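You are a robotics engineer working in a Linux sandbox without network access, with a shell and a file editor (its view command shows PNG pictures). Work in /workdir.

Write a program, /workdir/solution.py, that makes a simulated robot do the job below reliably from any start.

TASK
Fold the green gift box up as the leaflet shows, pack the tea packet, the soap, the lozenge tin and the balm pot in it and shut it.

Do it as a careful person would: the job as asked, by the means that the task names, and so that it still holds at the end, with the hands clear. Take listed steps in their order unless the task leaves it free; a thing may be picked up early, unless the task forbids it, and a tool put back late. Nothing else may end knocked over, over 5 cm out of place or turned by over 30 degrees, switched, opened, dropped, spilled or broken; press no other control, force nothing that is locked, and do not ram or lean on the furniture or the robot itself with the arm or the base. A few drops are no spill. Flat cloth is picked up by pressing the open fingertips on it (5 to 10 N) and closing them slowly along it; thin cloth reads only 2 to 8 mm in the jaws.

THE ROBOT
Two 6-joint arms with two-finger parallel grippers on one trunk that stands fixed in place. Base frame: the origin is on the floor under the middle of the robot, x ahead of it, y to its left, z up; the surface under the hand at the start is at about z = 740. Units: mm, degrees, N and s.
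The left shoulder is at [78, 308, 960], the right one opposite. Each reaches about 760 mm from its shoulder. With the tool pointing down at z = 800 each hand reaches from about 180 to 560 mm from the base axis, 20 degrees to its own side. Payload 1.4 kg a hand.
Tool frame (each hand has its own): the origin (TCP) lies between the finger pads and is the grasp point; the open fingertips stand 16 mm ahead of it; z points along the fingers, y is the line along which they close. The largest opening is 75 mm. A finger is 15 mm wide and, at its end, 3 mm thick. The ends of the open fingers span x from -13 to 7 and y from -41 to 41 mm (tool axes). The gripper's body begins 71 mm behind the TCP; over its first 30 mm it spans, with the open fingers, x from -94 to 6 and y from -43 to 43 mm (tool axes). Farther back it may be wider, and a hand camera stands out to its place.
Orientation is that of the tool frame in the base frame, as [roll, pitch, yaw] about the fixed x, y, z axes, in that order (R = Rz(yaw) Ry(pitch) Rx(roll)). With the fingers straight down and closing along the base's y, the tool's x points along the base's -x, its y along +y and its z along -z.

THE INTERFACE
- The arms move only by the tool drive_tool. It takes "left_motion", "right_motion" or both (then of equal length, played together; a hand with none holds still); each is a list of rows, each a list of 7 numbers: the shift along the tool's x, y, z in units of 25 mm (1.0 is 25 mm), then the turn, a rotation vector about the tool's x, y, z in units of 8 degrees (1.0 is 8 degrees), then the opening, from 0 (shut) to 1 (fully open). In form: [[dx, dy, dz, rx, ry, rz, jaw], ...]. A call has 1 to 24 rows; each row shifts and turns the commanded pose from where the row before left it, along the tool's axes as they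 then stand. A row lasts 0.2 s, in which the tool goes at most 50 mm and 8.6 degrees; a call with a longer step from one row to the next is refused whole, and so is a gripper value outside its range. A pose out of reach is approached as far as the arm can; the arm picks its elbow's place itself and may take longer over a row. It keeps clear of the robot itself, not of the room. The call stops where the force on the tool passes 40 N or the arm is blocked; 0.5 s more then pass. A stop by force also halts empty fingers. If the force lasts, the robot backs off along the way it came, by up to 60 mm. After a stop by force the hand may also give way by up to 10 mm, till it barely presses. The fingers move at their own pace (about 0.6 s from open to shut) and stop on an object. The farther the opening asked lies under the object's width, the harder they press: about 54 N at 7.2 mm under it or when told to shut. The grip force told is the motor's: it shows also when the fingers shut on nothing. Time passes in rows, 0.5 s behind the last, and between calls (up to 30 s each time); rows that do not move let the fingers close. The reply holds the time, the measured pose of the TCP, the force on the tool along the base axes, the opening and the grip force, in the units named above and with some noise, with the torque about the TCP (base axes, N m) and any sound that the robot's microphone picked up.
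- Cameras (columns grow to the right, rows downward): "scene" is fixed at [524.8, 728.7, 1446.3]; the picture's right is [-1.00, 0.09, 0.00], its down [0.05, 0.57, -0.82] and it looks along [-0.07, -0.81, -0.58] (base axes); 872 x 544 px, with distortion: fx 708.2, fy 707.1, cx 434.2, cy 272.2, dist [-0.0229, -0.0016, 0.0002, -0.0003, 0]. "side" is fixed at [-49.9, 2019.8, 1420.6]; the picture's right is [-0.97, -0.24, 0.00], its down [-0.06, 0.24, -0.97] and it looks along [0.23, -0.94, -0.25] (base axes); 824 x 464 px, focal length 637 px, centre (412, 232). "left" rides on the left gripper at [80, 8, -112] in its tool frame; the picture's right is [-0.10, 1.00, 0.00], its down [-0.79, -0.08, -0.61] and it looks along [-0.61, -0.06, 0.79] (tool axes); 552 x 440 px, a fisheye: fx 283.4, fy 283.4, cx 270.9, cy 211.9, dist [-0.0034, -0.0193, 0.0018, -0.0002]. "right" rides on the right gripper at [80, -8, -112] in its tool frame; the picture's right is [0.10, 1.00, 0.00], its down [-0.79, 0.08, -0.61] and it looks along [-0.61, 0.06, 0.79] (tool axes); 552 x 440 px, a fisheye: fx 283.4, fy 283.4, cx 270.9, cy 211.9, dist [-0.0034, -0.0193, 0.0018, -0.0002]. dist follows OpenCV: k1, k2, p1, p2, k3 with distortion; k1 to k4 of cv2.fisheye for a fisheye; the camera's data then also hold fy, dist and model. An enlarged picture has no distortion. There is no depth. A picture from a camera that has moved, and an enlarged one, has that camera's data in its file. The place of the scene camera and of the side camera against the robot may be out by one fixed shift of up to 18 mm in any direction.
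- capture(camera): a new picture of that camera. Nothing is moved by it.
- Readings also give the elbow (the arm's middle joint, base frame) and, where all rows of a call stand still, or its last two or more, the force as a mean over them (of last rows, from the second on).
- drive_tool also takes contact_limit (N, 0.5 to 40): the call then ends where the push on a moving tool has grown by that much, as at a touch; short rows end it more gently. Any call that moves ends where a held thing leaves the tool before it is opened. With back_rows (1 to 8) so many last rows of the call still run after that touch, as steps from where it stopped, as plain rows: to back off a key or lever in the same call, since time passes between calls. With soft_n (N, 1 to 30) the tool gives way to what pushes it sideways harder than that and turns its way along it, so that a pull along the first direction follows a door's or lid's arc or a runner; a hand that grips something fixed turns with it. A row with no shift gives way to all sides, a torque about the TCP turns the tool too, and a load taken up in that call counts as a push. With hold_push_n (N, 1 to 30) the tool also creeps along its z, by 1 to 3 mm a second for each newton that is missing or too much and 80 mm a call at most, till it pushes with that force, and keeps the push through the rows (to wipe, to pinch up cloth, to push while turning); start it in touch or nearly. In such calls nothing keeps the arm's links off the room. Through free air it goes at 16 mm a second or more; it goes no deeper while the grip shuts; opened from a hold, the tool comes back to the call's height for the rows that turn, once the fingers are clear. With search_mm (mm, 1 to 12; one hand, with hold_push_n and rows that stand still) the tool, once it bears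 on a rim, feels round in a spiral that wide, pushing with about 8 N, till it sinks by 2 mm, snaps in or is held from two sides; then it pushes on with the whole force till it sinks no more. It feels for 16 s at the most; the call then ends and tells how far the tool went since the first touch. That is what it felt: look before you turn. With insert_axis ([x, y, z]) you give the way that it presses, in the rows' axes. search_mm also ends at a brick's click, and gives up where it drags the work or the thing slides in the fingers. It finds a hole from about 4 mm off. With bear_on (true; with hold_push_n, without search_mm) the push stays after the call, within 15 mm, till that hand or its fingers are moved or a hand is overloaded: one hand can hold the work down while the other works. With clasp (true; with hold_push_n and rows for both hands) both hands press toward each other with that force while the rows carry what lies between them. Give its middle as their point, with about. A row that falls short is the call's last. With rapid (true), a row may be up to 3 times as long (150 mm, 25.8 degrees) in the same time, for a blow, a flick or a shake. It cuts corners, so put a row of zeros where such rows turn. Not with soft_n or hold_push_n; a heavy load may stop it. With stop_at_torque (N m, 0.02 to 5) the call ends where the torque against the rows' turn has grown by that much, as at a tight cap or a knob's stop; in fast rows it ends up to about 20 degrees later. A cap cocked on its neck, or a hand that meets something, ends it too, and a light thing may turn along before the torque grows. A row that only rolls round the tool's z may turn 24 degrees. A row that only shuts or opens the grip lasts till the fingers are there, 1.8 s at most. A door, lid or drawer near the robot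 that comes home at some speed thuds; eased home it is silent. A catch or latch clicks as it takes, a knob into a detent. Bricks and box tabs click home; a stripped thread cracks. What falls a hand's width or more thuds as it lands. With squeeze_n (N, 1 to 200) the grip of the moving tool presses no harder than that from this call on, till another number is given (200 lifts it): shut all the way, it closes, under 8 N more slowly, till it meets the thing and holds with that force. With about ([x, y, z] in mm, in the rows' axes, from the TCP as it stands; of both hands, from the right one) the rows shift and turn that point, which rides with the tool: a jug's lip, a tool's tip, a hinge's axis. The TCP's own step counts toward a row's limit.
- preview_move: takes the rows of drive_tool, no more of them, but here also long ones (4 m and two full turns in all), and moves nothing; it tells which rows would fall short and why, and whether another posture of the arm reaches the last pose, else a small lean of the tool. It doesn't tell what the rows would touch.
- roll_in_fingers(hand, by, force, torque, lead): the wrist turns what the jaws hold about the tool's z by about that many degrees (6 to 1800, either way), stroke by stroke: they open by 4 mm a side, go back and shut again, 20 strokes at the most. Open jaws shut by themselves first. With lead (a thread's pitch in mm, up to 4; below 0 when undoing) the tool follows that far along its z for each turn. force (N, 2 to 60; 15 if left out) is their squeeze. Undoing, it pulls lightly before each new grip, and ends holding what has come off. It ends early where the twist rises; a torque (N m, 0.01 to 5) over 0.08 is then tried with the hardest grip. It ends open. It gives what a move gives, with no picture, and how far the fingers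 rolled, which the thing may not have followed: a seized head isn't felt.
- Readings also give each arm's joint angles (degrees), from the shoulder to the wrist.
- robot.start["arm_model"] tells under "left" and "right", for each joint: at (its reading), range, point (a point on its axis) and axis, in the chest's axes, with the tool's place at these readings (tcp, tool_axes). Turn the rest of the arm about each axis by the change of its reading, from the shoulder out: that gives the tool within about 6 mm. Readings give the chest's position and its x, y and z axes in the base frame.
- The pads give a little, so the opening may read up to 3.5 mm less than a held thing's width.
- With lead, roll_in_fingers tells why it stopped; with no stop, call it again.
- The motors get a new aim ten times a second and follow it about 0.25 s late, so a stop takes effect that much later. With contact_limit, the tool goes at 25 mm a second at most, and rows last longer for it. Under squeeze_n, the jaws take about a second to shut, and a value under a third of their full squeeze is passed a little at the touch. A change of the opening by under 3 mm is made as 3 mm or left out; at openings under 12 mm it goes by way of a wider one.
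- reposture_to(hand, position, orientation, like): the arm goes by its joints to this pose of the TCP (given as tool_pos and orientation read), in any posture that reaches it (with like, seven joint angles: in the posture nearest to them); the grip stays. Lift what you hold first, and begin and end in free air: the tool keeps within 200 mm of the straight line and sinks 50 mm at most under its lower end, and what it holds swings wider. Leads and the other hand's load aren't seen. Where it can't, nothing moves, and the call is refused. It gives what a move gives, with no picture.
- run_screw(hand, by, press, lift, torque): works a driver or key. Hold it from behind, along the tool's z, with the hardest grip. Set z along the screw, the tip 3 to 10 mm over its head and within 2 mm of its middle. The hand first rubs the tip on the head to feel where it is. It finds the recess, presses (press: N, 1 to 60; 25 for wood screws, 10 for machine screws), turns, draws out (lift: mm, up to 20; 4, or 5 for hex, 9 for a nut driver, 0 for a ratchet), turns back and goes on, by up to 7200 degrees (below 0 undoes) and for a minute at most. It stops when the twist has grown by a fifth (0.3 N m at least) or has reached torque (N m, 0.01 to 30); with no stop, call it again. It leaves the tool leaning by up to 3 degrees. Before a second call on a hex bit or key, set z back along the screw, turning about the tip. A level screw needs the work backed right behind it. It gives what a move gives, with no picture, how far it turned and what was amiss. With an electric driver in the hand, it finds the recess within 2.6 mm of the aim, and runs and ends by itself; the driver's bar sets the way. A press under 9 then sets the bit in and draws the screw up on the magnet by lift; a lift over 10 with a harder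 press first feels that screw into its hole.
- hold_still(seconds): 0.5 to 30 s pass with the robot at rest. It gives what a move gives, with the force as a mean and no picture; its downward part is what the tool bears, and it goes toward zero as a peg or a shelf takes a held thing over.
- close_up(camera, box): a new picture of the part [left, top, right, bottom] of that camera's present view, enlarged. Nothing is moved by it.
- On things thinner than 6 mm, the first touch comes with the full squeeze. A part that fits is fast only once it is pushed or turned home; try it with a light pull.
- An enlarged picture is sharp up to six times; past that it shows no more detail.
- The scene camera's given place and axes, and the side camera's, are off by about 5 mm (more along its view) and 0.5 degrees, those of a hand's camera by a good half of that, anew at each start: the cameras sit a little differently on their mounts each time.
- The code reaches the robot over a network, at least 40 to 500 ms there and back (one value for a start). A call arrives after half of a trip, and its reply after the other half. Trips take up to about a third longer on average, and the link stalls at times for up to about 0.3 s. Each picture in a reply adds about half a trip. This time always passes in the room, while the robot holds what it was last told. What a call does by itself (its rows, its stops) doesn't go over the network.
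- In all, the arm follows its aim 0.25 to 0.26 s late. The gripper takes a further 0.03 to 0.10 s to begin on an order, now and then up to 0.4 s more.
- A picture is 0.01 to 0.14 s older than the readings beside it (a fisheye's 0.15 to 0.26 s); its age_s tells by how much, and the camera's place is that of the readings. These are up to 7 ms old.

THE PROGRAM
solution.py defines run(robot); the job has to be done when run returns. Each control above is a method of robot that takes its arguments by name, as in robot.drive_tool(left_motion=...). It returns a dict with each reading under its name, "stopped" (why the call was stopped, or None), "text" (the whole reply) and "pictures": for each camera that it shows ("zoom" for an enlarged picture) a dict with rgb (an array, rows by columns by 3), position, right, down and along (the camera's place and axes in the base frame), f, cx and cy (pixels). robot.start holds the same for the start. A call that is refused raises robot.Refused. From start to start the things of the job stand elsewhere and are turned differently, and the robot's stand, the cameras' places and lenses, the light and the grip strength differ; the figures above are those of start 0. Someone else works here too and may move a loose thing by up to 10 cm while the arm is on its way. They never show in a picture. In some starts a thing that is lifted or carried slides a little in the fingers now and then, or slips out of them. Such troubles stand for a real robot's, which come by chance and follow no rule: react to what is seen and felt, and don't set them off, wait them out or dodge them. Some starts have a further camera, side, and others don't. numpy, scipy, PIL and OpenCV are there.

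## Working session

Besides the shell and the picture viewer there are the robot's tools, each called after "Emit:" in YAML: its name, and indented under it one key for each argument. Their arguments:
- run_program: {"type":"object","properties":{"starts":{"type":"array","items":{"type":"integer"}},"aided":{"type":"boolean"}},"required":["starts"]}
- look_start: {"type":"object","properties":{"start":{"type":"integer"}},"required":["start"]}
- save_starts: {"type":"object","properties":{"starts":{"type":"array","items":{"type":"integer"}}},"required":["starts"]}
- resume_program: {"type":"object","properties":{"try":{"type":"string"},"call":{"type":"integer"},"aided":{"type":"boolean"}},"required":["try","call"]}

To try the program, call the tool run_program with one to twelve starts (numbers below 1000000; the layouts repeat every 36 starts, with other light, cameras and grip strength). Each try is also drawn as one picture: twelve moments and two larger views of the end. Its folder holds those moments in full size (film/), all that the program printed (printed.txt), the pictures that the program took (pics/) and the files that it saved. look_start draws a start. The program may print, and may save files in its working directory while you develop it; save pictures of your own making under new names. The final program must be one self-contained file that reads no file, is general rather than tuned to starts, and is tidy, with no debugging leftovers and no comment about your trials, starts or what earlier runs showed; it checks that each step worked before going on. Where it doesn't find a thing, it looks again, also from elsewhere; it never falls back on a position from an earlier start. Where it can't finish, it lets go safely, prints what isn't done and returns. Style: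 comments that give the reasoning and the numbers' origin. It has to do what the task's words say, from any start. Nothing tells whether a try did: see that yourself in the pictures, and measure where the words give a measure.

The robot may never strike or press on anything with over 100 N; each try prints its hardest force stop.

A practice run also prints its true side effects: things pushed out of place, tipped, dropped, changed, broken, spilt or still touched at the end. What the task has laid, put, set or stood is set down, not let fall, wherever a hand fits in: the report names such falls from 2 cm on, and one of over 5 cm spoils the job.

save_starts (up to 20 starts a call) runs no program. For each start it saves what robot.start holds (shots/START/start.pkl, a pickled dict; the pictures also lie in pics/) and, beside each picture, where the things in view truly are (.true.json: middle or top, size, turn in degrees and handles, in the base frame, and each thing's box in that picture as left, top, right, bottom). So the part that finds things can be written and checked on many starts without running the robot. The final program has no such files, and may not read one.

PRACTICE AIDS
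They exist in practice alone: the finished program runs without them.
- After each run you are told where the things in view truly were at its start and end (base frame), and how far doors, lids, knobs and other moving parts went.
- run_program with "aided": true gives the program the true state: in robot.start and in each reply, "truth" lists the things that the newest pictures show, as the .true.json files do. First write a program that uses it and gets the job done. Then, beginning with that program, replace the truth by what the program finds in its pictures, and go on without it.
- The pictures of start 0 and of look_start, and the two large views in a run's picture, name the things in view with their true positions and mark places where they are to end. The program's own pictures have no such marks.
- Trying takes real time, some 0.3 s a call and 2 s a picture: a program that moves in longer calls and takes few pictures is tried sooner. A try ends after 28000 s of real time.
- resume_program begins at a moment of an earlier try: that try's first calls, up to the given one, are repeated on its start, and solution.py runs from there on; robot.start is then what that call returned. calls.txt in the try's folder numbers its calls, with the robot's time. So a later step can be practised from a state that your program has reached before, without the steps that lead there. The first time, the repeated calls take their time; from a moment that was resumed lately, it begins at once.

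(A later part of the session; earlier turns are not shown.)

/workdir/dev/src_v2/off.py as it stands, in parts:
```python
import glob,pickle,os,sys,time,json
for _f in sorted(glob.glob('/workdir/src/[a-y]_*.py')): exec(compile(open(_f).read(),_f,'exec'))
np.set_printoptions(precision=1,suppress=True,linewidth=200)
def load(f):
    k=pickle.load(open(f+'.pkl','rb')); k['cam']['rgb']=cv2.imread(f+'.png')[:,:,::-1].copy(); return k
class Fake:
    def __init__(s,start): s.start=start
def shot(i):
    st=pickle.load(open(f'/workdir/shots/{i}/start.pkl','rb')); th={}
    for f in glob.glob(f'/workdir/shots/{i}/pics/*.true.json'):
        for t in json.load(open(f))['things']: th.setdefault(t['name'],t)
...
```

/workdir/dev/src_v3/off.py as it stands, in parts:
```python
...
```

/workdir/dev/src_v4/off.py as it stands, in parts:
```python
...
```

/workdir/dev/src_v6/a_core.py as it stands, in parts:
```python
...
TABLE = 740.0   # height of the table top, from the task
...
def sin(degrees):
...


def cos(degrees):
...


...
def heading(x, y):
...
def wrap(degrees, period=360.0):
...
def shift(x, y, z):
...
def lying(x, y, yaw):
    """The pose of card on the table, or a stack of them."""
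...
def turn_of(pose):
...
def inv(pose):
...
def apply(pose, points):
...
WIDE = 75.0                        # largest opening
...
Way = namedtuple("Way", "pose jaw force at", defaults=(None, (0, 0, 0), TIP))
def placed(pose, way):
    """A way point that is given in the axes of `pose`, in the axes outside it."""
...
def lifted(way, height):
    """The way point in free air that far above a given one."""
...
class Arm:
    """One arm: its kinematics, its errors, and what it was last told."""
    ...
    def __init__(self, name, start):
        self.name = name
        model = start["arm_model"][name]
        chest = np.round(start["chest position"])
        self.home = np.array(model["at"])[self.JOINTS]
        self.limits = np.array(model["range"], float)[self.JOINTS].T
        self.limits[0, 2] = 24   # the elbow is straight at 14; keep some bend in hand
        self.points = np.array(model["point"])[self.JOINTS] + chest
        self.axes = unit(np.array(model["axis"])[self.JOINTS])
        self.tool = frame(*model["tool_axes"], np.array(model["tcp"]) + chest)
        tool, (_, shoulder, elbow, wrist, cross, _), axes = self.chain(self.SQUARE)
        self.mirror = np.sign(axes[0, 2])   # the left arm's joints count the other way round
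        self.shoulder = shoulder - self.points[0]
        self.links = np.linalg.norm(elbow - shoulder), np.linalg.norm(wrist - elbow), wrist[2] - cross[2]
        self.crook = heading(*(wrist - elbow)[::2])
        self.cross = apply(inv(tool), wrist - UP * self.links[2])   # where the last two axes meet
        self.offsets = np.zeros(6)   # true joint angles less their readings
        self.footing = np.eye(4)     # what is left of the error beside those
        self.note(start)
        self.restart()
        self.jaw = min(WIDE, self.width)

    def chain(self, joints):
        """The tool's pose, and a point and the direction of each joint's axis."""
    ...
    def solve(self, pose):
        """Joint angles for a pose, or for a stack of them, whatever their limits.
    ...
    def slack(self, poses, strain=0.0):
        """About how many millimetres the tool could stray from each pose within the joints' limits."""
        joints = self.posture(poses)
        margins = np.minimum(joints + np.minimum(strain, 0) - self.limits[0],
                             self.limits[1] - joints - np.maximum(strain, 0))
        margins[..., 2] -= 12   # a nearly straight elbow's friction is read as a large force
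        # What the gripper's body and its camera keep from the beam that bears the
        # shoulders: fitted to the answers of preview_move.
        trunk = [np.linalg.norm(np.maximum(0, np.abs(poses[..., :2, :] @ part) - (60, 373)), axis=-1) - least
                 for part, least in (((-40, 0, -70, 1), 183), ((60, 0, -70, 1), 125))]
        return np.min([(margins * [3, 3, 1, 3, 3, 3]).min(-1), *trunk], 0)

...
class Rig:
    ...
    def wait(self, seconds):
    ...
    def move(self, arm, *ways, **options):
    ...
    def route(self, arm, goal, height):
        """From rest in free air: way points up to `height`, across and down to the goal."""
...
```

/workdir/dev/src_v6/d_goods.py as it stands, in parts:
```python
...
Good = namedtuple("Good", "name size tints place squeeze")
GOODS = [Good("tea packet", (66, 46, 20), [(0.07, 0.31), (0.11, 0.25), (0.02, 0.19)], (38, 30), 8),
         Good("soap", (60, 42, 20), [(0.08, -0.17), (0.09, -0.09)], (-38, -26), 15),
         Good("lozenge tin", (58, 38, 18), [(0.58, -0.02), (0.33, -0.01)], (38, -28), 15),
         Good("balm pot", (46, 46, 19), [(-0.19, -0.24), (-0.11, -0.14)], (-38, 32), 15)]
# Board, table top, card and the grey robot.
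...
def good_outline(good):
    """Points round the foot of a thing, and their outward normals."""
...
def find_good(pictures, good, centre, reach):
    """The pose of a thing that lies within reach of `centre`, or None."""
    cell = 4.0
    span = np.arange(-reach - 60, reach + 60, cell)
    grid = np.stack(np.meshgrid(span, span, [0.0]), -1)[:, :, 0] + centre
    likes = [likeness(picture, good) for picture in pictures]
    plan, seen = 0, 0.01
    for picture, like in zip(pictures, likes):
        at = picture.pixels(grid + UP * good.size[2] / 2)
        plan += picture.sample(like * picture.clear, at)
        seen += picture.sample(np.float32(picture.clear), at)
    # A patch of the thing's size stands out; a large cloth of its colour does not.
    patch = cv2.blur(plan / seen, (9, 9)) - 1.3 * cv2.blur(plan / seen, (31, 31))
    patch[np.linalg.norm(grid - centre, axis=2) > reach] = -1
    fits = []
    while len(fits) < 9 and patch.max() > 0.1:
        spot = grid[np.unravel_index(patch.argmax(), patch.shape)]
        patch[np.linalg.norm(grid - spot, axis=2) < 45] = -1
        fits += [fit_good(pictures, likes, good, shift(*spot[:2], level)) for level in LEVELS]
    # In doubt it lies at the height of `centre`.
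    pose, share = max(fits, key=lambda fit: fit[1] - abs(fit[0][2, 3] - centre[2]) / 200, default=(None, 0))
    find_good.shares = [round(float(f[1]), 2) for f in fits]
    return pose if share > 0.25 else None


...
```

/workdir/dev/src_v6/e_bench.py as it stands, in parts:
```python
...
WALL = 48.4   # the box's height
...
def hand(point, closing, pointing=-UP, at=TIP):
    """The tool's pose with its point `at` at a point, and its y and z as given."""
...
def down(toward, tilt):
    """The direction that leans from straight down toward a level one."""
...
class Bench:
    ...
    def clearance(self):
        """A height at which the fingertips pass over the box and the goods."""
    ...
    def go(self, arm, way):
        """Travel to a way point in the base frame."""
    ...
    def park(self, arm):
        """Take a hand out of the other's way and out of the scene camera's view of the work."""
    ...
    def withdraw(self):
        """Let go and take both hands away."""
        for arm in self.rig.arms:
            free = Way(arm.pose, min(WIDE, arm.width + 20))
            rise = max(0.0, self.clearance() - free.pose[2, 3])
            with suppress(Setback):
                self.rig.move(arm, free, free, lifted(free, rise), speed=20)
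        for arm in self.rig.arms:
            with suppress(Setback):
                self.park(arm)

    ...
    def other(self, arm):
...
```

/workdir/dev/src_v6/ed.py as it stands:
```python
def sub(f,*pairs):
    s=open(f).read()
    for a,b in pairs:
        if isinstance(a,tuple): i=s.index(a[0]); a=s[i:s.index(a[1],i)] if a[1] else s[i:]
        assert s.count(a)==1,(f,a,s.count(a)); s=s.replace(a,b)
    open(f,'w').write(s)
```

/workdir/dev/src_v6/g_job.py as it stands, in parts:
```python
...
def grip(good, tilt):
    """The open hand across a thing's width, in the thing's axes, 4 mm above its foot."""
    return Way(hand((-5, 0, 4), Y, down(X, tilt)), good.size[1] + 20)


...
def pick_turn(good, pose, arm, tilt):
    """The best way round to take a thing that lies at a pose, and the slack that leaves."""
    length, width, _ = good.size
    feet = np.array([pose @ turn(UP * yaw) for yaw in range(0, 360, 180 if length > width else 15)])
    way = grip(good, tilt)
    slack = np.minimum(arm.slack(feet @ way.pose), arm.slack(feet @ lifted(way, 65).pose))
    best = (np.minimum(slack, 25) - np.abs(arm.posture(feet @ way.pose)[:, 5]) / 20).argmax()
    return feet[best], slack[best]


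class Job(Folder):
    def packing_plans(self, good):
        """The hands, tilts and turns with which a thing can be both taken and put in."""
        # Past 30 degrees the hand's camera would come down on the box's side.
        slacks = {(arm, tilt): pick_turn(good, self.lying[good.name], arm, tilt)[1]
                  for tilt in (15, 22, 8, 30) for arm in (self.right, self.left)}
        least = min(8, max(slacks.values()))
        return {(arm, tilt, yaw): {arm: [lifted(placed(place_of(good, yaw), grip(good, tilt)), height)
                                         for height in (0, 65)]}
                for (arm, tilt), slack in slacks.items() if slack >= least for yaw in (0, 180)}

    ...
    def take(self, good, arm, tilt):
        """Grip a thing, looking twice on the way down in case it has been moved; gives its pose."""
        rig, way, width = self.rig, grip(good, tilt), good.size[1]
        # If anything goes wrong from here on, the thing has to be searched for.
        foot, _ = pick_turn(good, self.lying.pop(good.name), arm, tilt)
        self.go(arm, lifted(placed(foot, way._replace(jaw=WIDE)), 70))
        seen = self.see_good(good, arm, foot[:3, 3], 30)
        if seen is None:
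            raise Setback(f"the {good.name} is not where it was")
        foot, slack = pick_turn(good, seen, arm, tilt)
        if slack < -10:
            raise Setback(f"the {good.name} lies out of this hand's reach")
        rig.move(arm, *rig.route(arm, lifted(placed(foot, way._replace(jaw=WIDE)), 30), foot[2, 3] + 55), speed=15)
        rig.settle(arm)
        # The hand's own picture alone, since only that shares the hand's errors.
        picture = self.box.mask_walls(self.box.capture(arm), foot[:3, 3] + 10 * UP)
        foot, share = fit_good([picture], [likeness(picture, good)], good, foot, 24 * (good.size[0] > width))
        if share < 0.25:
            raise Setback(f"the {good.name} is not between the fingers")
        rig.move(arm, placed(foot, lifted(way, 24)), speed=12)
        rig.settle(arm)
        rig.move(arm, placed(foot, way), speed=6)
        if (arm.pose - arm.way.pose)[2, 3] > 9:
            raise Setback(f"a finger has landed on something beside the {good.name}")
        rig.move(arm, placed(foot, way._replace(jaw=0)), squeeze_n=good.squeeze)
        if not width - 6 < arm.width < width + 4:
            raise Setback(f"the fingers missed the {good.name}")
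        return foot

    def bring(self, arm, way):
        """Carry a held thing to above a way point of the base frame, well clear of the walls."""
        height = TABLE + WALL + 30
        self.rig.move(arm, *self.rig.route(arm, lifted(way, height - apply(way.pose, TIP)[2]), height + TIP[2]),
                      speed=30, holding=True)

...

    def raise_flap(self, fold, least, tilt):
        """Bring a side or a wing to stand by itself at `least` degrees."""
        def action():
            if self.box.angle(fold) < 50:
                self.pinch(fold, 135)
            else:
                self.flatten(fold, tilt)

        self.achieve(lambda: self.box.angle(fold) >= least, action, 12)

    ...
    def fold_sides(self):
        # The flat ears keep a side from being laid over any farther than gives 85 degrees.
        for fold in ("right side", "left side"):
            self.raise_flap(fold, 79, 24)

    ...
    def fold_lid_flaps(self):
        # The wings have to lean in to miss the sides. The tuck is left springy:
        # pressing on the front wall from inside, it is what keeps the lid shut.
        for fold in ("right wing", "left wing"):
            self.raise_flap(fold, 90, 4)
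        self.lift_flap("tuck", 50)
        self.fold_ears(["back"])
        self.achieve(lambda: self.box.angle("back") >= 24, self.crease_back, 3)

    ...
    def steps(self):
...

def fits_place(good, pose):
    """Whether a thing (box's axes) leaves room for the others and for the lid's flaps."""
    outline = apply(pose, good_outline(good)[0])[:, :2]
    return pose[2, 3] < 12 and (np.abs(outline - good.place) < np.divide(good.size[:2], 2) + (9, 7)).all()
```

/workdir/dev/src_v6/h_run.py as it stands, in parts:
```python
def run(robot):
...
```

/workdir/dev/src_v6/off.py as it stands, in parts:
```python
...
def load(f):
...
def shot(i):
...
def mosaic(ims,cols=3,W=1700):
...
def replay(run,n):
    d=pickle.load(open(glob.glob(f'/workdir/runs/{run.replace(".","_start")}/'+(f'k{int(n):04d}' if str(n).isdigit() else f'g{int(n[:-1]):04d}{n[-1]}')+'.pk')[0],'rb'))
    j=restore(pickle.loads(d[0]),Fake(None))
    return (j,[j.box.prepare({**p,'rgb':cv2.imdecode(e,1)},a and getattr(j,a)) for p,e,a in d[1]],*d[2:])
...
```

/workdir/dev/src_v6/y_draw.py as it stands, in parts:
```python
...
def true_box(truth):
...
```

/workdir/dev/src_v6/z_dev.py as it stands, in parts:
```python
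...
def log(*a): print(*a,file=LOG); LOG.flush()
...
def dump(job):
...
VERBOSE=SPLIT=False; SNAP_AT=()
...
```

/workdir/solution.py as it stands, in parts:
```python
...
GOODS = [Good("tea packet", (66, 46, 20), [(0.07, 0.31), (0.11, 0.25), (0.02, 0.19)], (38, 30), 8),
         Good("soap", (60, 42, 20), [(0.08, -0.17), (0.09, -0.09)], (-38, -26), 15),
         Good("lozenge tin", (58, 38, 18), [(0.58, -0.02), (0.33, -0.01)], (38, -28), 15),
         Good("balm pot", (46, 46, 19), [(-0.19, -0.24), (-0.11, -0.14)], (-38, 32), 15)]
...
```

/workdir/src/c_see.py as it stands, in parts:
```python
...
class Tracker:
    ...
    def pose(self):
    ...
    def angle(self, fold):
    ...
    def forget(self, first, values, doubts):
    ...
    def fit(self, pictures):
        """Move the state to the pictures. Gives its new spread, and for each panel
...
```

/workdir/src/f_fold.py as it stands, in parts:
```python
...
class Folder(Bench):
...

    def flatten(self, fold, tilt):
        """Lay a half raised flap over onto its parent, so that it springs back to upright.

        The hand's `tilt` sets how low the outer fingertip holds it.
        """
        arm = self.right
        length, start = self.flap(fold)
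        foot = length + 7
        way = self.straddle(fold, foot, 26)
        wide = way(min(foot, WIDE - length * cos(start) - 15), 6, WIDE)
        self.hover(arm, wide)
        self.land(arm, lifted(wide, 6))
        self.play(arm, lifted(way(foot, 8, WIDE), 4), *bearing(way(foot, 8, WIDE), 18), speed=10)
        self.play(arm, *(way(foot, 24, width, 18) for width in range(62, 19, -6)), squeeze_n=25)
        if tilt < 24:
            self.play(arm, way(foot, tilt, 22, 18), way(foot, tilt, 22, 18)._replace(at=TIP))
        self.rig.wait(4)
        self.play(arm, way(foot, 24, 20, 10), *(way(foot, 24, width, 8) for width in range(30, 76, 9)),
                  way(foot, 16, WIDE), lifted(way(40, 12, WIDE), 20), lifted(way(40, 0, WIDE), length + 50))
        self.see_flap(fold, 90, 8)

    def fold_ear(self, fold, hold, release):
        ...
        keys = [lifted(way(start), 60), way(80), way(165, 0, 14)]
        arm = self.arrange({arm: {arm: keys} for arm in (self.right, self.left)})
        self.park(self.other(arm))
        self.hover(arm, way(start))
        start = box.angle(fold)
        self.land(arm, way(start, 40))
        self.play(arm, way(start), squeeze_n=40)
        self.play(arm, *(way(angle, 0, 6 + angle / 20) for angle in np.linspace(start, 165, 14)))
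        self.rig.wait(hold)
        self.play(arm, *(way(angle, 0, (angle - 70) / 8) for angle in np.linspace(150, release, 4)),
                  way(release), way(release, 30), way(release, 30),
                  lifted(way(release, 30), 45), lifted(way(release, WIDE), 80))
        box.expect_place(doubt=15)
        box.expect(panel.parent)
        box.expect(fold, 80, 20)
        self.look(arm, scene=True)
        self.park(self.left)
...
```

```bash
cd /workdir/src && cat > t13.py <<'E'
# t13.py run[.start]... : where the goods truly lie in the box after each change
from off import *
for a in sys.argv[1:]:
  for d in sorted(glob.glob('/workdir/runs/'+a.replace('.','_start')+('' if '.' in a else '*'))):
    last={}; print('\n'+d[-11:],end=': ')
    for f in sorted(glob.glob(d+'/[kg]0*.pk')+glob.glob(d+'/[kg]1*.pk'),key=lambda f:f.split('/')[-1][1:5]):
        r=pickle.load(open(f,'rb')); t=r[2]; b=true_box(t or [])
        if b is None: continue
        for g in GOODS:
            for x in t:
                if x['name']==g.name:
                    p=apply(inv(lying(*b)),x['centre'])
                    if abs(p[:2]).max()<100 and np.linalg.norm(p-last.get(g.name,1e3))>3:
                        last[g.name]=p; print(int(f.split('/')[-1][1:5]),(r[1][0][2] or 's')[0],g.name[:4],'%d,%d'%tuple(p[:2]-g.place),'%d°'%wrap(x['yaw']-b[2],180) if g.name[0]!='b' else '','z%d'%p[2] if p[2]>12 else '',end='; ')
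E
python3 t13.py 069 065.41 065.47
```

```text
069_start50: 745 r tea  6,0 0° z82; 754 r tea  7,0 0° ; 770 r soap 1,0 0° z84; 779 r soap 0,1 0° ; 796 l loze 10,-2 -1° z76; 807 l loze 8,0 0° ; 830 r tea  7,-4 -1° ; 830 r soap 1,-21 0° ; 830 r loze 10,-19 0° ; 883 l soap 1,-18 1° ; 
069_start51: 573 r tea  0,-2 0° z88; 579 r tea  0,0 0° ; 593 r soap 17,4 1° z80; 602 r soap 17,0 0° ; 616 r soap 3,0 0° z87; 625 r soap 0,0 0° ; 660 r loze 6,2 0° z84; 667 r loze 5,0 0° ; 683 r balm -1,2  z88; 695 r balm 1,1  ; 
069_start52: 594 r tea  -135,-125 -37° z66; 655 r tea  12,1 0° z83; 664 r tea  7,0 0° ; 681 l soap 0,-1 0° z80; 691 l soap 0,-1 0° ; 708 l loze 6,-3 0° z83; 717 l loze 7,-2 0° ; 735 r soap 0,-20 0° ; 735 r loze 6,-21 0° ; 811 r tea  6,-3 0° ; 
069_start53: 585 r tea  3,1 0° z79; 596 r tea  6,0 0° ; 611 r soap 3,1 0° z81; 620 r soap -2,-1 0° ; 635 l loze 5,0 0° z78; 644 l loze 0,0 0° ; 660 r balm 3,-4  z85; 671 r balm 2,1  ; 716 l tea  0,1 0° ; 
069_start54: 
069_start55: 575 r tea  -1,0 0° z88; 582 r tea  2,1 0° ; 599 r soap 5,0 0° z81; 610 r soap 1,0 0° ; 629 l loze 22,-1 -1° z79; 641 l loze 17,1 0° ; 657 r loze -7,-3 0° z86; 668 r loze -2,0 0° ; 684 r balm 1,0  z85; 693 r balm 4,1  ; 
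065_start41: 483 r tea  1,0 0° z79; 489 r tea  0,0 0° ; 504 r soap -2,2 0° z86; 510 r soap -2,3 0° ; 547 r loze 8,1 0° z81; 557 r loze 5,1 0° ; 571 r balm 11,0  z81; 579 r balm 18,0  ; 595 r soap -2,0 -1° ; 613 r soap -3,-3 -3° ; 613 r balm 1,-4  z86; 622 r balm 5,0  ; 
065_start47: 562 r tea  4,0 0° z82; 570 r tea  2,0 0° ; 583 r soap 3,1 0° z77; 592 r soap -2,-1 0° ; 605 l loze -1,-1 0° z72; 611 l loze -6,3 0° ; 627 r balm 11,0  z81; 636 r balm 9,0  ; 648 r balm 0,0  z88; 657 r balm 1,1  ; 704 r balm 1,4  ; 743 l tea  7,2 0° ; 743 l soap -4,-3 -2° ; 743 l balm 4,7  ; 802 l tea  11,-28 -5° ; 802 l soap -3,0 -1° ; 802 l loze -5,-10 -5° ; 802 l balm 4,-15  ; 
```

```bash
cd /workdir/src && sed -n '583,596p' ../runs/069_start52/calls.txt | cut -c1-150; python3 - <<'E'
from off import *
ims=[]
for n in ('560t','584t',594):
    j,ps,t,*r=replay('069.52',n); print(n,j.right.pose[:3,3],j.right.pose[:3,2],j.right.joints,j.left.pose[:3,3],true_box(t))
    ims+=[np.uint8(p.rgb[:,:,::-1]) for p in ps]
j,ps,t=replay('069.52',596); ims.append(np.uint8(ps[1].rgb[:,:,::-1]))
mosaic(ims,3,1400)
E
```

```text
583 950.8 s capture
584 951.1 s close_up
585 953.0 s drive_tool
586 953.9 s drive_tool
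587 954.1 s capture
588 955.7 s drive_tool
589 956.7 s drive_tool
590 957.6 s drive_tool
591 959.1 s drive_tool
592 961.2 s drive_tool
593 965.1 s drive_tool
594 965.3 s capture
595 965.8 s capture
596 966.1 s close_up
560t [448.8  61.6 835.1] [ 0.   0.4 -0.9] [ 41.5  59.9  48.1  60.5  74.4 -46.1] [293.2 361.6 952.7] [396.1 -99.6 181. ]
584t [478.1  55.4 840. ] [ 0.   0.5 -0.9] [ 36.7  59.   50.3  54.7  66.9 -49.5] [288.6 365.5 956. ] [396.1 -99.6 181. ]
594 [ 360.1 -130.6  830.8] [ 0.5  0.  -0.9] [ 33.5  13.4 128.2  16.7 106.   27.7] [288.6 365.7 956. ] [ 334.2 -266.4  218.2]
```

View /tmp/a.png

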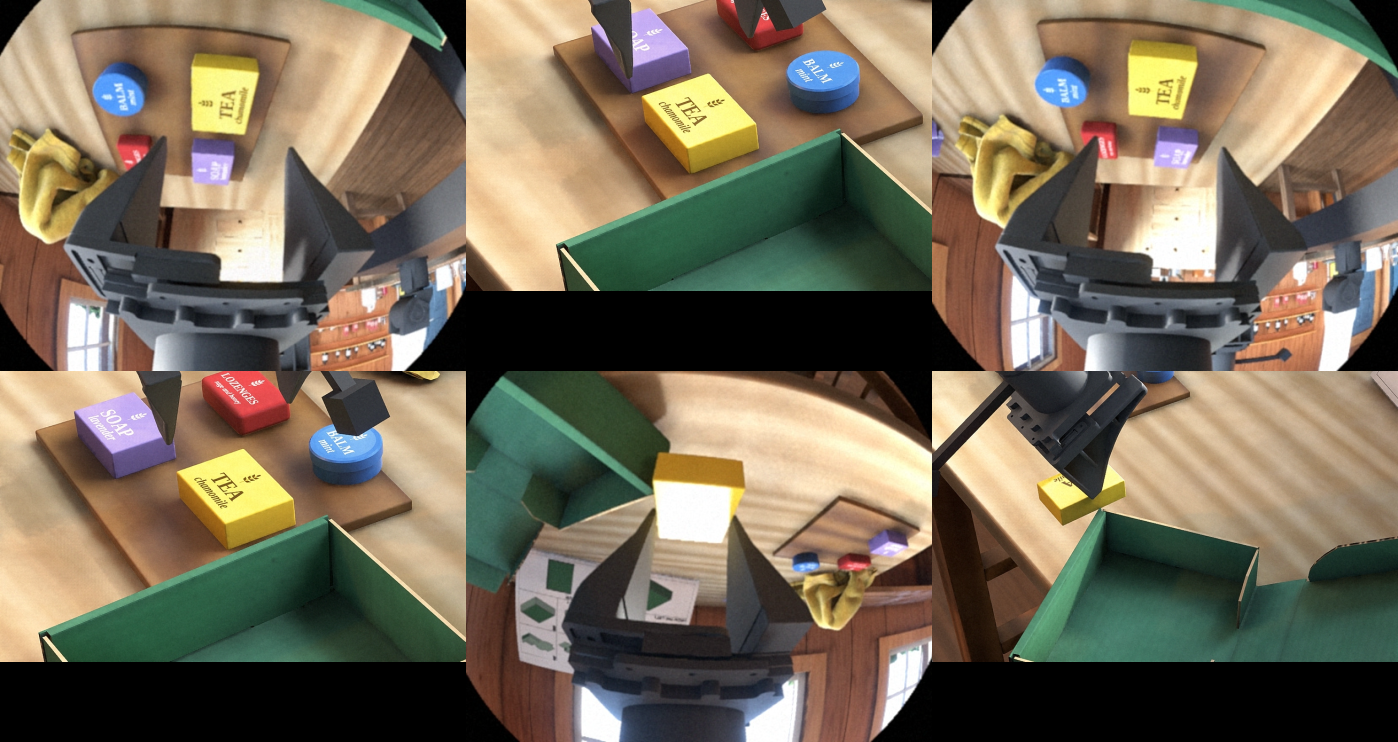

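```bash
cd /workdir/src && python3 - <<'E'
from off import *
for r,n in (('069.50',24),('069.51',89)):
    j,ps,t=replay(r,n); print(j.right.limits,j.left.limits,j.right.offsets)
E
grep -h "N J" ../runs/06[1-9]*/log.txt | sed 's/.*row/row/' | head -40; cat t11.py; grep -l preview e*.py; cat e2.py
```

```text
[[-148.  -88.   24.  -88.    2. -118.]
 [ 173.  118.  175.   88.  178.  118.]] [[-148.  -88.   24.  -88.    2. -118.]
 [ 173.  118.  175.   88.  178.  118.]] [-0.6 -0.9  2.1  3.2  0.4 -2.4]
[[-148.  -88.   24.  -88.    2. -118.]
 [ 173.  118.  175.   88.  178.  118.]] [[-148.  -88.   24.  -88.    2. -118.]
 [ 173.  118.  175.   88.  178.  118.]] [ 1.1 -0.6  1.3 -2.7  1.3  0.2]
row 7 (right hand):  at 40 N J 17 68 56 84 87 -83
row 10 (right hand):  at 40 N J 4 33 133 -32 89 88
row 8 (right hand):  at 40 N J -7 35 117 31 59 -3
row 1 (right hand):  at 43 N J -17 11 127 27 28 3
row 8 (right hand):  at 40 N J -10 33 122 29 59 -8
row 9 (right hand):  at 43 N J 13 66 55 81 71 -60
row 7 (right hand):  at 40 N J 13 68 55 81 69 -58
row 10 (right hand):  at 42 N J -4 64 63 81 99 -98
row 10 (right hand):  at 44 N J -4 66 59 81 99 -100
row 10 (right hand):  at 44 N J -4 66 57 81 97 -98
row 9 (right hand):  at 40 N J 5 38 111 9 93 102
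row 1 (right hand):  at 40 N J 9 34 134 -28 101 102
row 4 (left hand):  at 44 N J 65 72 43 46 126 60
row 5: the arm would meet the other arm; short by 11.0 mm and 2.0 degrees) the left forearm leant on something, up to 8 N J 0 3 112 62 89 -2
row 1: the arm would meet the other arm; short by 17.0 mm and 6.0 degrees) the left forearm leant on something, up to 8 N J 0 3 113 61 87 -2
row 1: the arm would meet the other arm; short by 47.0 mm and 0.0 degrees) the left forearm leant on something, up to 5 N J 66 60 64 34 121 58
row 5: the arm would meet the other arm; short by 6.0 mm and 1.0 degrees) the left forearm leant on something, up to 9 N J 0 3 112 62 88 -3
row 1: the arm would meet the other arm; short by 25.0 mm and 8.0 degrees) the left forearm leant on something, up to 6 N J 1 3 112 62 88 -3
row 3: the arm would meet the robot's body; short by 21.0 mm and 0.0 degrees) the left forearm leant on something, up to 5 N J 66 60 65 35 121 58
row 1: the arm would meet the other arm; short by 46.0 mm and 0.0 degrees) the left forearm leant on something, up to 5 N J 66 60 65 35 121 58
row 5: the arm would meet the other arm; short by 9.0 mm and 2.0 degrees) the left forearm leant on something, up to 8 N J 0 2 113 62 88 -3
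row 1: the arm would meet the other arm; short by 23.0 mm and 7.0 degrees) the left forearm leant on something, up to 8 N J 0 2 113 61 87 -3
row 1: the arm would meet the other arm; short by 48.0 mm and 0.0 degrees) the left forearm leant on something, up to 6 N J 66 60 65 35 120 58
row 5: the arm would meet the other arm; short by 10.0 mm and 2.0 degrees) the left forearm leant on something, up to 6 N J 0 3 112 62 87 -2
row 5 (left hand):  at 40 N J 64 62 61 36 125 52
row 2 (left hand):  at 45 N J 62 56 75 24 122 52
from off import *
st,_=shot(0); arm=Arm('right',st)
out=pickle.load(open('/workdir/runs/064_start0/probe.pk','rb')); B=[]; other={}
for poses,k,t in out:
    m=re.search(r'\(row (\d+): ([^;]*);.*?short by ([\d.]+)',t)
    if not m: other['none']=other.get('none',0)+1; continue
    i=int(m[1])-1-k
    if 'body' in m[2] and i>=0: B.append(poses[i])
    else: other[m[2][:22]+str(i>=0)]=other.get(m[2][:22]+str(i>=0),0)+1
print(len(B),other); B=np.array(B); B[:,0,3]+=7
s=arm.slack(B); print('old slack at boundary',np.percentile(s,[0,10,50,90,100]))
def script(j):
    a=j.right; rig=j.rig; box=j.box
    picture = box.prepare(rig.robot.start["pictures"]["scene"]); box.find_flat_blank(picture); box.learn([picture])
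    for x, y, roll, tilt in ((0, 120, 0, 0), (60, 0, 75, 0)):
        j.view(a, j.at(x, y), roll, tilt); j.look(a)
    D=[]
    _n=rig.note
    def n2(r): _n(r); a.moment=np.array(r['right_moment'])
    rig.note=n2
    def rec(tag):
        qw=a.solve(inv(a.footing)@a.way.pose,a.joints+a.offsets)[0]-a.offsets
        qc=a.solve(a.command,a.joints)[0]
        pose,pts,ax=a.chain(a.joints); tau=np.cross(ax,pose[:3,3]-pts)@a.force/1000+ax@a.moment
        lag=apply(a.way.pose,a.way.at)-apply(a.pose,a.way.at)
        D.append((tag,qw,qc,a.joints,tau,a.force,lag))
        log(tag,'way-q',qw-a.joints,'cmd-q',qc-a.joints,'tau',tau,'F',a.force,'lag',lag,truth_text())
    for out in (1,-1):
      P=j.at(-60*out,0,HALF); o=a.outward(P)*out; t_=np.cross(UP,o)
      for tilt in (4,28):
        def way(push,h=0):
            foot=pad(-1,60)
            return Way(hand(P+UP*h,o*cos(tilt)+UP*sin(tilt),o*sin(tilt)-UP*cos(tilt),foot),60,-push*UP,foot)
        if not a.reaches(way(22)): log('no reach',out,tilt); continue
        j.go(a,way(0,30).pose,60); rig.move(a,way(0,8)); rec(f'{out} {tilt} air'); rig.settle(a); rec('settled')
        rig.move(a,way(0,-1),speed=10); rec('p0')
        for p in (5,12,22,12,0): rig.move(a,way(p)); rec(f'p{p}')
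        rig.move(a,way(0,40))
    pickle.dump(D,open('D.pk','wb'))
```

```bash
cd /workdir/src && cat > e1.py <<'E'
def script(j):
    rig=j.rig; a=j.left; rng=np.random.default_rng(0); out=[]
    j.box.forget(0,[400,-200,180],[1,1,1])
    j.park(j.right); rig.move(j.right,Way(shift(-30,-120,0)@j.right.pose))
    def P(x,y,yaw,aside,lean,z=20):
        return lying(x,y,yaw)@hand((10,-77,z),-down(Y,lean+90),down(Y,lean)*cos(aside)-X*sin(aside))
    j.go(a,Way(P(430,-150,180,30,10,130)))
    for k in range(260):
        aside,lean,z=rng.uniform(0,45),rng.choice([-12,-8,0,20,45]),rng.choice([20,20,70,130]); yaw=rng.uniform(160,205); y=rng.uniform(-290,-100)
        if lean<10: aside=rng.uniform(25,45)
        poses=[P(x,yy,yaw,aside,lean,z) for x,yy in zip(np.linspace(430,230,21),np.linspace(y+60,y,21))]
        rows=[np.r_[(s:=inv(p)@q)[:3,3]/25,turn_of(s)/8,0.3].tolist() for p,q in zip([a.command]+poses,poses)]
        out.append((poses,0,rig.robot.preview_move(left_motion=rows)['text']))
    pickle.dump(out,open('probe.pk','wb'))
E
./mk e1.py
```

```text
(no output)
```

Emit:
run_program:
  starts: [54]
  aided: true

```text
start 54: the program ran to its end; ended at 29 s after 263 calls; force stops 0; side effects: none; picture: runs/070_start54/film.png
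truly, at the start (base frame, mm): green gift box middle [368.0, -257.0, 741.0], turned 171.0 degrees; tea packet middle [430.0, 7.0, 758.0], turned -98.0 degrees; green gift box inside top [368.0, -259.0, 742.0], turned 171.0 degrees; soap middle [448.0, 101.0, 758.0], turned -98.0 degrees; lozenge tin middle [530.0, 86.0, 757.0], turned -98.0 degrees; balm pot middle [513.0, -8.0, 757.0], turned -100.0 degrees; green gift box front wall middle [384.0, -159.0, 741.0], turned to -0.0 degrees (shut 90.0, open 0.0); green gift box right side middle [259.0, -239.0, 741.0], turned to -0.0 degrees (shut 90.0, open 0.0); green gift box right front ear middle [275.0, -139.0, 741.0], turned to -0.0 degrees (shut 90.0, open 0.0); green gift box wall top middle [388.0, -132.0, 741.0], turned to -0.0 degrees (shut 90.0, open 0.0); green gift box inner wall middle [393.0, -106.0, 741.0], turned to -0.0 degrees (shut 90.0, open 0.0); green gift box back wall middle [352.0, -356.0, 741.0], turned to -0.0 degrees (shut 90.0, open 0.0); green gift box right back ear middle [243.0, -338.0, 741.0], turned to 0.0 degrees (shut 90.0, open 0.0); green gift box left side middle [477.0, -275.0, 741.0], turned to -0.0 degrees (shut 90.0, open 0.0); green gift box left front ear middle [493.0, -175.0, 741.0], turned to -0.0 degrees (shut 90.0, open 0.0); green gift box left back ear middle [461.0, -373.0, 741.0], turned to 0.0 degrees (shut 90.0, open 0.0)
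truly, at the end (base frame, mm): green gift box middle [368.0, -257.0, 741.0], turned 171.0 degrees; tea packet middle [430.0, 7.0, 758.0], turned -98.0 degrees; green gift box inside top [368.0, -259.0, 742.0], turned 171.0 degrees; soap middle [448.0, 101.0, 758.0], turned -98.0 degrees; lozenge tin middle [530.0, 86.0, 757.0], turned -98.0 degrees; balm pot middle [513.0, -8.0, 757.0], turned -100.0 degrees; green gift box inner wall middle [393.0, -106.0, 741.0], turned to -0.0 degrees (shut 90.0, open 0.0); green gift box wall top middle [388.0, -132.0, 741.0], turned to -0.0 degrees (shut 90.0, open 0.0); green gift box front wall middle [384.0, -159.0, 741.0], turned to -0.0 degrees (shut 90.0, open 0.0); goods board middle [480.0, 46.0, 744.0], turned -100.0 degrees; green gift box left front ear middle [493.0, -175.0, 741.0], turned to -0.0 degrees (shut 90.0, open 0.0); green gift box right front ear middle [275.0, -139.0, 741.0], turned to -0.0 degrees (shut 90.0, open 0.0); green gift box lid flap middle [322.0, -540.0, 741.0], turned to 0.0 degrees (shut 90.0, open 0.0); green gift box right lid wing middle [236.0, -437.0, 741.0], turned to 0.0 degrees (shut 90.0, open 0.0); green gift box lid middle [336.0, -450.0, 741.0], turned to 0.0 degrees (shut 90.0, open 0.0); green gift box left side middle [477.0, -275.0, 741.0], turned to -0.0 degrees (shut 90.0, open 0.0)
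truly, parts that move: green gift box front wall turns from 90 (shut) to 0 (open) degrees: -0 at the start, -0 to -0 on the way, -0 at the end; green gift box right side turns from 90 (shut) to 0 (open) degrees: -0 at the start, -0 to -0 on the way, -0 at the end; green gift box right front ear turns from 90 (shut) to 0 (open) degrees: -0 at the start, -0 to -0 on the way, -0 at the end; green gift box wall top turns from 90 (shut) to 0 (open) degrees: -0 at the start, -0 to -0 on the way, -0 at the end; green gift box inner wall turns from 90 (shut) to 0 (open) degrees: -0 at the start, -0 to -0 on the way, -0 at the end; green gift box back wall turns from 90 (shut) to 0 (open) degrees: -0 at the start, -0 to -0 on the way, -0 at the end; green gift box right back ear turns from 90 (shut) to 0 (open) degrees: 0 at the start, 0 to 0 on the way, 0 at the end; green gift box left side turns from 90 (shut) to 0 (open) degrees: -0 at the start, -0 to -0 on the way, -0 at the end
```

```bash
cd /workdir/src && ./lg; cat > t11.py <<'E'
from off import *
st,_=shot(0); arm=Arm('left',st)
out=pickle.load(open('/workdir/runs/070_start54/probe.pk','rb')); B=[]; G=[]; other={}
print(out[0][2][:400])
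for poses,k,t in out:
    m=re.search(r'\(row (\d+): ([^;]*);.*?short by ([\d.]+)',t)
    if not m: other['none']=other.get('none',0)+1; G+=poses; continue
    i=int(m[1])-1-k; G+=poses[:i]
    if 'body' in m[2] and i>0: B.append(poses[i])
    else: other[m[2][:22]+str(i>0)]=other.get(m[2][:22]+str(i>0),0)+1
print(len(B),other); B=np.array(B); B[:,0,3]+=5; G=np.array(G)
s=arm.slack(B); print('slack at boundary',np.percentile(s,[0,10,50,90,100]))
for p,v in list(zip(B,s))[::6]:
    q=arm.solve(p); _,pts,_=arm.chain(q); print(int(v),q.astype(int),pts[2].astype(int),pts[3].astype(int),apply(p,(80,8,-112)).astype(int))
E
python3 t11.py
```

```text
== 070_start54; end 263 7.0 real 62
left hand would fall short: row 14, 15, 16, 17, 18, 19, 20, 21 (row 14: the arm would meet the robot's body; short by 8.0 mm and 0.0 degrees; no clear posture reaches the last pose from here)
152 {'none': 89, "the arm can't take thaFalse": 16, 'joint 4 at its end (1 True': 1, 'joint 4 at its end (1 False': 1, "the arm can't take thaTrue": 1}
slack at boundary [-71.2  12.9  35.3  42.6  45.9]
39 [ 68  55  76  19 120  42] [ 145   78 1110] [ 225 -129  993] [ 186 -137  806]
32 [ 57  28 130 -30 105  74] [ 137  176 1192] [213  54 985] [180 -80 854]
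36 [ 61  39 126 -33 115  85] [ 149  134 1163] [204  32 939] [ 183 -111  805]
43 [ 62  35 119  -4 125  73] [ 139  147 1175] [213   5 981] [183 -74 799]
38 [ 59  30 121   5 124  54] [ 139  167 1186] [225  23 998] [180   5 808]
28 [ 65  37  93  30 123  46] [ 133  134 1168] [ 225  -70 1053] [174 -54 867]
43 [ 65  45  95  13 122  80] [ 145  110 1145] [228 -72 992] [ 184 -150  812]
17 [ 65  38  91  48 127  66] [ 137  132 1166] [ 232  -73 1056] [161 -51 870]
35 [ 62  36 108  15 122  44] [ 143  142 1171] [ 231  -23 1003] [181  -9 817]
31 [ 54  41 120 -26  82  81] [ 174  141 1157] [251  34 942] [183 -88 845]
29 [ 63  59  65  65 126  86] [ 169   78 1095] [ 273 -132 1005] [ 191 -119  820]
34 [ 54  28 128 -27  93  70] [ 144  181 1192] [232  59 989] [184 -63 864]
36 [ 65  55  72  52 129  71] [ 159   83 1108] [ 255 -124 1004] [ 185 -103  815]
25 [ 67  61  61  61 130  78] [ 158   67 1085] [ 251 -151 1001] [ 180 -129  811]
42 [ 67  52  79  41 132  80] [ 149   88 1121] [ 235 -114 1000] [ 184 -129  803]
35 [ 62  33 119  -4 119  37] [ 137  153 1180] [214   6 990] [181  -4 803]
25 [ 58  38 110 -18  83  61] [ 156  144 1167] [249  -7 989] [ 179 -104  863]
40 [ 60  44  92  20 103  82] [ 161  120 1146] [ 265  -61 1006] [ 189 -145  853]
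29 [ 68  53  65  48 130  60] [ 145   83 1116] [ 234 -142 1049] [ 183 -131  856]
19 [ 68  59  55  55 132  64] [ 149   70 1095] [ 239 -160 1047] [ 188 -148  853]
40 [ 68  54  76  33 132  56] [ 145   79 1111] [ 226 -127  993] [ 184 -118  799]
18 [ 64  34  97  39 126  63] [ 132  146 1177] [ 227  -54 1057] [162 -43 868]
33 [ 51  27 127  -4 101  58] [ 146  189 1194] [244  64 998] [180   0 836]
26 [ 46  37 127 -25  68  60] [ 183  168 1169] [266  80 948] [184  -3 839]
40 [ 61  46  86  41 117  78] [ 161  112 1140] [ 266  -80 1017] [ 187 -105  837]
-60 [ 67  28 126 -20  90  86] [ 115  163 1191] [175  18 993] [  92 -103  891]
```

```bash
cd /workdir/src && cat > t11.py <<'E'
from off import *
st,_=shot(0)
for name,run in (('left','070_start54'),('right','064_start0')):
    arm=Arm(name,st); out=pickle.load(open(f'/workdir/runs/{run}/probe.pk','rb')); B=[]; G=[]
    for poses,k,t in out:
        m=re.search(r'\(row (\d+): ([^;]*);.*?short by ([\d.]+)',t)
        if not m: G+=list(poses); continue
        i=int(m[1])-1-k; G+=list(poses[:max(i,0)])
        if 'body' in m[2] and i>0: B.append(poses[i])
    B=np.array(B); B[:,0,3]+=5; G=np.array(G)
    print(name,len(B),'slack at boundary',np.percentile(arm.slack(B),[0,10,50,90,100]),'good but refused',np.mean(arm.slack(G)<0))
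E
python3 t11.py; python3 - <<'E'
from ed import sub
sub('a_core.py',('((60, 0, -70, 1), 125))]','((80, 0, -112, 1), 128))]'))
E
python3 t11.py; cat t7.py
```

```text
left 152 slack at boundary [-71.2  12.9  35.3  42.6  45.9] good but refused 0.16092603049124787
right 238 slack at boundary [-86.5 -59.  -18.5   0.9  27.6] good but refused 0.12567375886524823
left 152 slack at boundary [-109.7   -9.2   -2.3    1.8    6.3] good but refused 0.27300959909655564
right 238 slack at boundary [-119.3  -72.8  -23.5   -2.1   13.4] good but refused 0.16141843971631206
# plan-only walk through all steps on the saved starts
from off import *
class Stop(Exception): pass
_arr=Bench.arrange
def arrange(self,*needs):
    t=time.time(); self.moved=''; k=_arr(self,*needs); s=self.slack(self.box.pose[None],needs[0][k])[0]
    raise Stop(f'{s:.0f}{self.moved}'+(f'{k[0].name[0]}{k[1]}' if isinstance(k,tuple) else ''))
Bench.arrange=arrange
def mv(self,goal,*a): self.box.expect_place(goal); self.moved='>(%d,%d,%d)'%tuple(self.box.state[:3]%[1e9,-1e9,360])
Bench.slide=Bench.carry=mv
for n in('park','view','look'): setattr(Bench,n,lambda *a,**k:None)
for i in map(int,sys.argv[1:]):
    st,th=shot(i); j=Job(Fake(st)); j.box.capture=lambda arm=None:j.box.prepare(st['pictures']['scene']); j.box.latest=[]; T={t['name']:t for t in th}
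    j.locate=lambda *g:j.lying.update({x.name:shift(*T[x.name]['centre'][:2],BOARD)@turn(UP*T[x.name]['yaw']) for x in g})
    j.survey(); out=[]; t0=time.time()
    def do(tag,f,*a,**ang):
        try: f(*a)
        except Stop as e: out.append(f'{tag}:{e}')
        for k,v in ang.items(): j.box.expect(k.replace('_',' '),v)
    for s in('right','left'): do(s[0]+'s',j.pinch,s+' side',135,**{s+'_side':60}); do('f',j.flatten,s+' side',24,**{s+'_side':84})
    for e in('right front','left front','right back','left back'): do('ear',j.fold_ear,e+' ear',1,90,**{e+' ear':88})
    do('inn',j.pinch,'inner',100,inner=45,top=10); do('top',j.crease_top,top=50); do('fro',j.pinch,'front',90,front=45); do('roll',j.roll_front,**TRAY); do('tab',j.press_tabs)
    for s in('right','left'): do(s[0]+'w',j.pinch,s+' wing',135,**{s+'_wing':60}); do('f',j.flatten,s+' wing',4,**{s+'_wing':98})
    do('tuc',j.pinch,'tuck',110,tuck=55); do('tip',j.crease_back,back=32)
    for g in GOODS: do(g.name[0],j.pack,g); del j.lying[g.name]
    do('shut',j.shut_lid)
    print(i,np.round(np.r_[j.room]),*[o for o in out if '>' in o or int(re.search(r':(-?\d+)',o)[1])<6 or o[1]==':' and o[0]!='f'],f'{time.time()-t0:.0f}s',flush=True)
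```

```bash
cd /workdir/src && python3 - <<'E'
from ed import sub
sub('a_core.py',('''keep some bend in hand
''','''keep some bend in hand
        self.limits[1, 3] = 81   # the wrist may meet its stop 7 degrees before the given one
'''))
sub('d_goods.py',('''(0.02, 0.19)], (38, 30), 8)''','''(0.02, 0.19)], (26, 30), 10)'''),('(-38, -26), 15)','(-36, -25), 15)'),('(38, -28), 15)','(33, -28), 15)'),('(-38, 32), 15)','(-42, 32), 15)'),
('fit[1] - abs(fit[0][2, 3] - centre[2]) / 200,','fit[1] - min(0.2, abs(fit[0][2, 3] - centre[2]) / 35),\n                     '))
sub('e_bench.py',('''        for arm in self.rig.arms:
            free = Way(arm.pose, min(WIDE, arm.width + 20))
            rise = max(0.0, self.clearance() - free.pose[2, 3])
            with suppress(Setback):
                self.rig.move(arm, free, free, lifted(free, rise), speed=20)
''','''        for arm in self.rig.arms:
            free = Way(arm.pose, min(WIDE, max(20, arm.width + 8)))
            rise = max(0.0, self.clearance() - free.pose[2, 3])
            for ahead in (0, 30):   # close to the trunk a hand can only rise away from it
                with suppress(Setback):
                    self.rig.move(arm, free, free, placed(shift(ahead, 0, rise), free), speed=20)
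                    break
'''))
sub('g_job.py',('good.size[1] + 20)','good.size[1] + 18)'),('arm.slack(feet @ lifted(way, 65).pose)','arm.slack(feet @ lifted(way, 85).pose)'),('for height in (0, 65)]','for height in (0, 90)]'),
('''        rig.move(arm, *rig.route(arm, lifted(placed(foot, way._replace(jaw=WIDE)), 30), foot[2, 3] + 55), speed=15)
''','''        height = 30
        if np.abs(apply(inv(self.box.pose), foot[:3, 3])[:2]).max() < 130:   # in the box or right beside it
            height, way = WALL + 10, way._replace(jaw=width + 12)
        wide = lifted(placed(foot, way._replace(jaw=WIDE)), height)
        rig.move(arm, *rig.route(arm, wide, wide.pose[2, 3] + 5), speed=15)
'''),
('''        rig.move(arm, placed(foot, lifted(way, 24)), speed=12)
''','''        rig.move(arm, placed(foot, lifted(way, height)), placed(foot, lifted(way, 24)), speed=12)
'''),
('height = TABLE + WALL + 30','height = TABLE + WALL + 50'),
(('def fits_place','\n\n\n'),'''def fits_place(good, pose):
    """Whether a thing (box's axes) lies on the base, clear of the others' places and of the lid's flaps."""
    outline = apply(pose, good_outline(good)[0])[:, :2]
    return (pose[2, 3] < 12 and (np.abs(outline) < (73, 62)).all()
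            and (np.abs(outline - good.place) < np.divide(good.size[:2], 2) + (11, 8)).all())'''))
E
tail -12 g_job.py; (python3 t7.py $(seq 0 17) > /tmp/p1.txt 2>&1 & python3 t7.py $(seq 18 35) > /tmp/p2.txt 2>&1; wait); cat /tmp/p1.txt /tmp/p2.txt | python3 -c "
import sys,re
for l in sys.stdin:
    w=l.split(']'); print(re.sub(r'[ .]+',' ',w[0])+']',*[o for o in w[-1].split() if re.search(r':(-\d+|[0-5])\b',o) or o.startswith('roll')])"
```

```text
                ("fold the lid's flaps", self.fold_lid_flaps),
                ("pack the goods", self.pack_goods),
                ("shut the box", self.shut)]


def fits_place(good, pose):
    """Whether a thing (box's axes) lies on the base, clear of the others' places and of the lid's flaps."""
    outline = apply(pose, good_outline(good)[0])[:, :2]
    return (pose[2, 3] < 12 and (np.abs(outline) < (73, 62)).all()
            and (np.abs(outline - good.place) < np.divide(good.size[:2], 2) + (11, 8)).all())


0 [ 305 -580 646 8 ] rs:5 roll:26>(391,-210,180)
1 [ 274 -600 694 7 ] roll:25>(404,-192,187)
2 [ -11 -748 496 -248 ] roll:12>(369,-245,176) shut:5>(417,-173,181)
3 [ 303 -651 683 -35 ] roll:24>(426,-187,183)
4 [ 274 -638 627 -16 ] roll:26>(379,-213,178)
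5 [ 284 -572 681 -1 ] roll:25>(381,-215,179)
6 [ 278 -632 639 -25 ]
7 [ 273 -594 695 -15 ] roll:26>(414,-195,182)
8 [ 330 -659 687 -33 ] roll:26>(453,-163,188) rw:1>(429,-127,198) t:4>(417,-79,183)l22
9 [ 270 -582 640 -13 ] roll:25>(392,-210,180)
10 [ 263 -620 629 10 ] roll:27>(374,-216,178)
11 [ 280 -553 689 -6 ] roll:26>(392,-208,180)
12 [ 255 -610 671 -20 ] roll:26>(396,-204,180)
13 [ 259 -596 606 -16 ] roll:26>(366,-221,179)
14 [ 287 -636 637 -40 ] roll:27>(407,-195,182)
15 [ 259 -589 573 -9 ]
16 [ 290 -578 667 -13 ] roll:26>(398,-204,181)
17 [ 274 -579 580 3 ] roll:28>(374,-215,179)
18 [ 245 -599 533 -27 ] rs:-5 roll:28>(363,-215,176)
19 [ 274 -535 617 26 ] roll:26>(372,-214,176)
20 [ 119 -573 445 51 ] rs:-47>(293,-167,181) f:-17 ear:3>(317,-227,166) ear:-19>(317,-323,171) roll:9>(317,-107,161) rw:-31>(317,-95,176) f:-7
21 [ 269 -564 636 4 ] roll:26>(398,-200,183)
22 [ 332 -604 740 -43 ] roll:23>(442,-169,183)
23 [ 280 -537 648 3 ] roll:26>(381,-213,180)
24 [ 323 -663 686 -47 ] roll:27>(438,-171,187)
25 [ 271 -569 578 14 ] rs:1
26 [ 294 -677 690 -53 ] roll:27>(422,-177,187)
27 [ 283 -636 651 -15 ] roll:25>(396,-202,179)
28 [ 305 -615 595 -41 ] rs:4 roll:26>(425,-185,183) t:2>(377,-125,178)r22
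29 [ 274 -596 598 -8 ] roll:25>(384,-212,181)
30 [ 268 -588 637 -32 ] roll:26>(381,-213,180)
31 [ 282 -582 692 -18 ]
32 [ 111 -246 490 363 ] ear:-41>(372,-160,130) roll:14>(324,-64,155) rw:-20>(456,-112,125) tip:-4>(324,-4,185)
33 [ 246 -590 559 -14 ] roll:27>(376,-210,177)
34 [ 297 -651 624 -54 ] roll:25>(418,-191,184)
35 [ 248 -607 571 -35 ] roll:27>(387,-209,180)
```

```bash
cd /workdir/src && python3 - <<'E'
from ed import sub
sub('d_goods.py',('(26, 30), 10)','(28, 30), 10)'),('(-36, -25), 15)','(-34, -25), 15)'),('(-42, 32), 15)','(-41, 32), 15)'))
sub('g_job.py',('(73, 62)','(72, 62)'),('+ (11, 8)','+ (10, 8)'),
('def raise_flap(self, fold, least, tilt):','def raise_flap(self, fold, least, tilt, hold):'),('self.flatten(fold, tilt)','self.flatten(fold, tilt, hold)'),('(fold, 79, 24)','(fold, 79, 24, 8)'),('(fold, 90, 4)','(fold, 90, 4, 1)'))
sub('f_fold.py',('def flatten(self, fold, tilt):','def flatten(self, fold, tilt, hold):'),('holds it.\n','holds it for `hold` seconds.\n'),('self.rig.wait(4)','self.rig.wait(hold)'))
sub('t7.py',("' side',24,","' side',24,1,"),("' wing',4,","' wing',4,1,"))
E
cat > e1.py <<'E'
def script(j):
    p=Job.pinch
    def pinch(self,fold,most):
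        global VERBOSE,TRUTH,SNAP_AT
        if fold=='front' and self.box.angle('front')<10: VERBOSE=TRUTH=True; SNAP_AT=['pinch%d'%i for i in range(60)]
        try: p(self,fold,most)
        finally: VERBOSE=TRUTH=False
    Job.pinch=pinch
    for what,step in j.steps():
        step()
        if step==j.survey: log(j.rig.robot.n,'room',round(heading(*j.table[:2,0])),*np.r_[j.room].astype(int))
E
./mk e1.py
```

```text
(no output)
```

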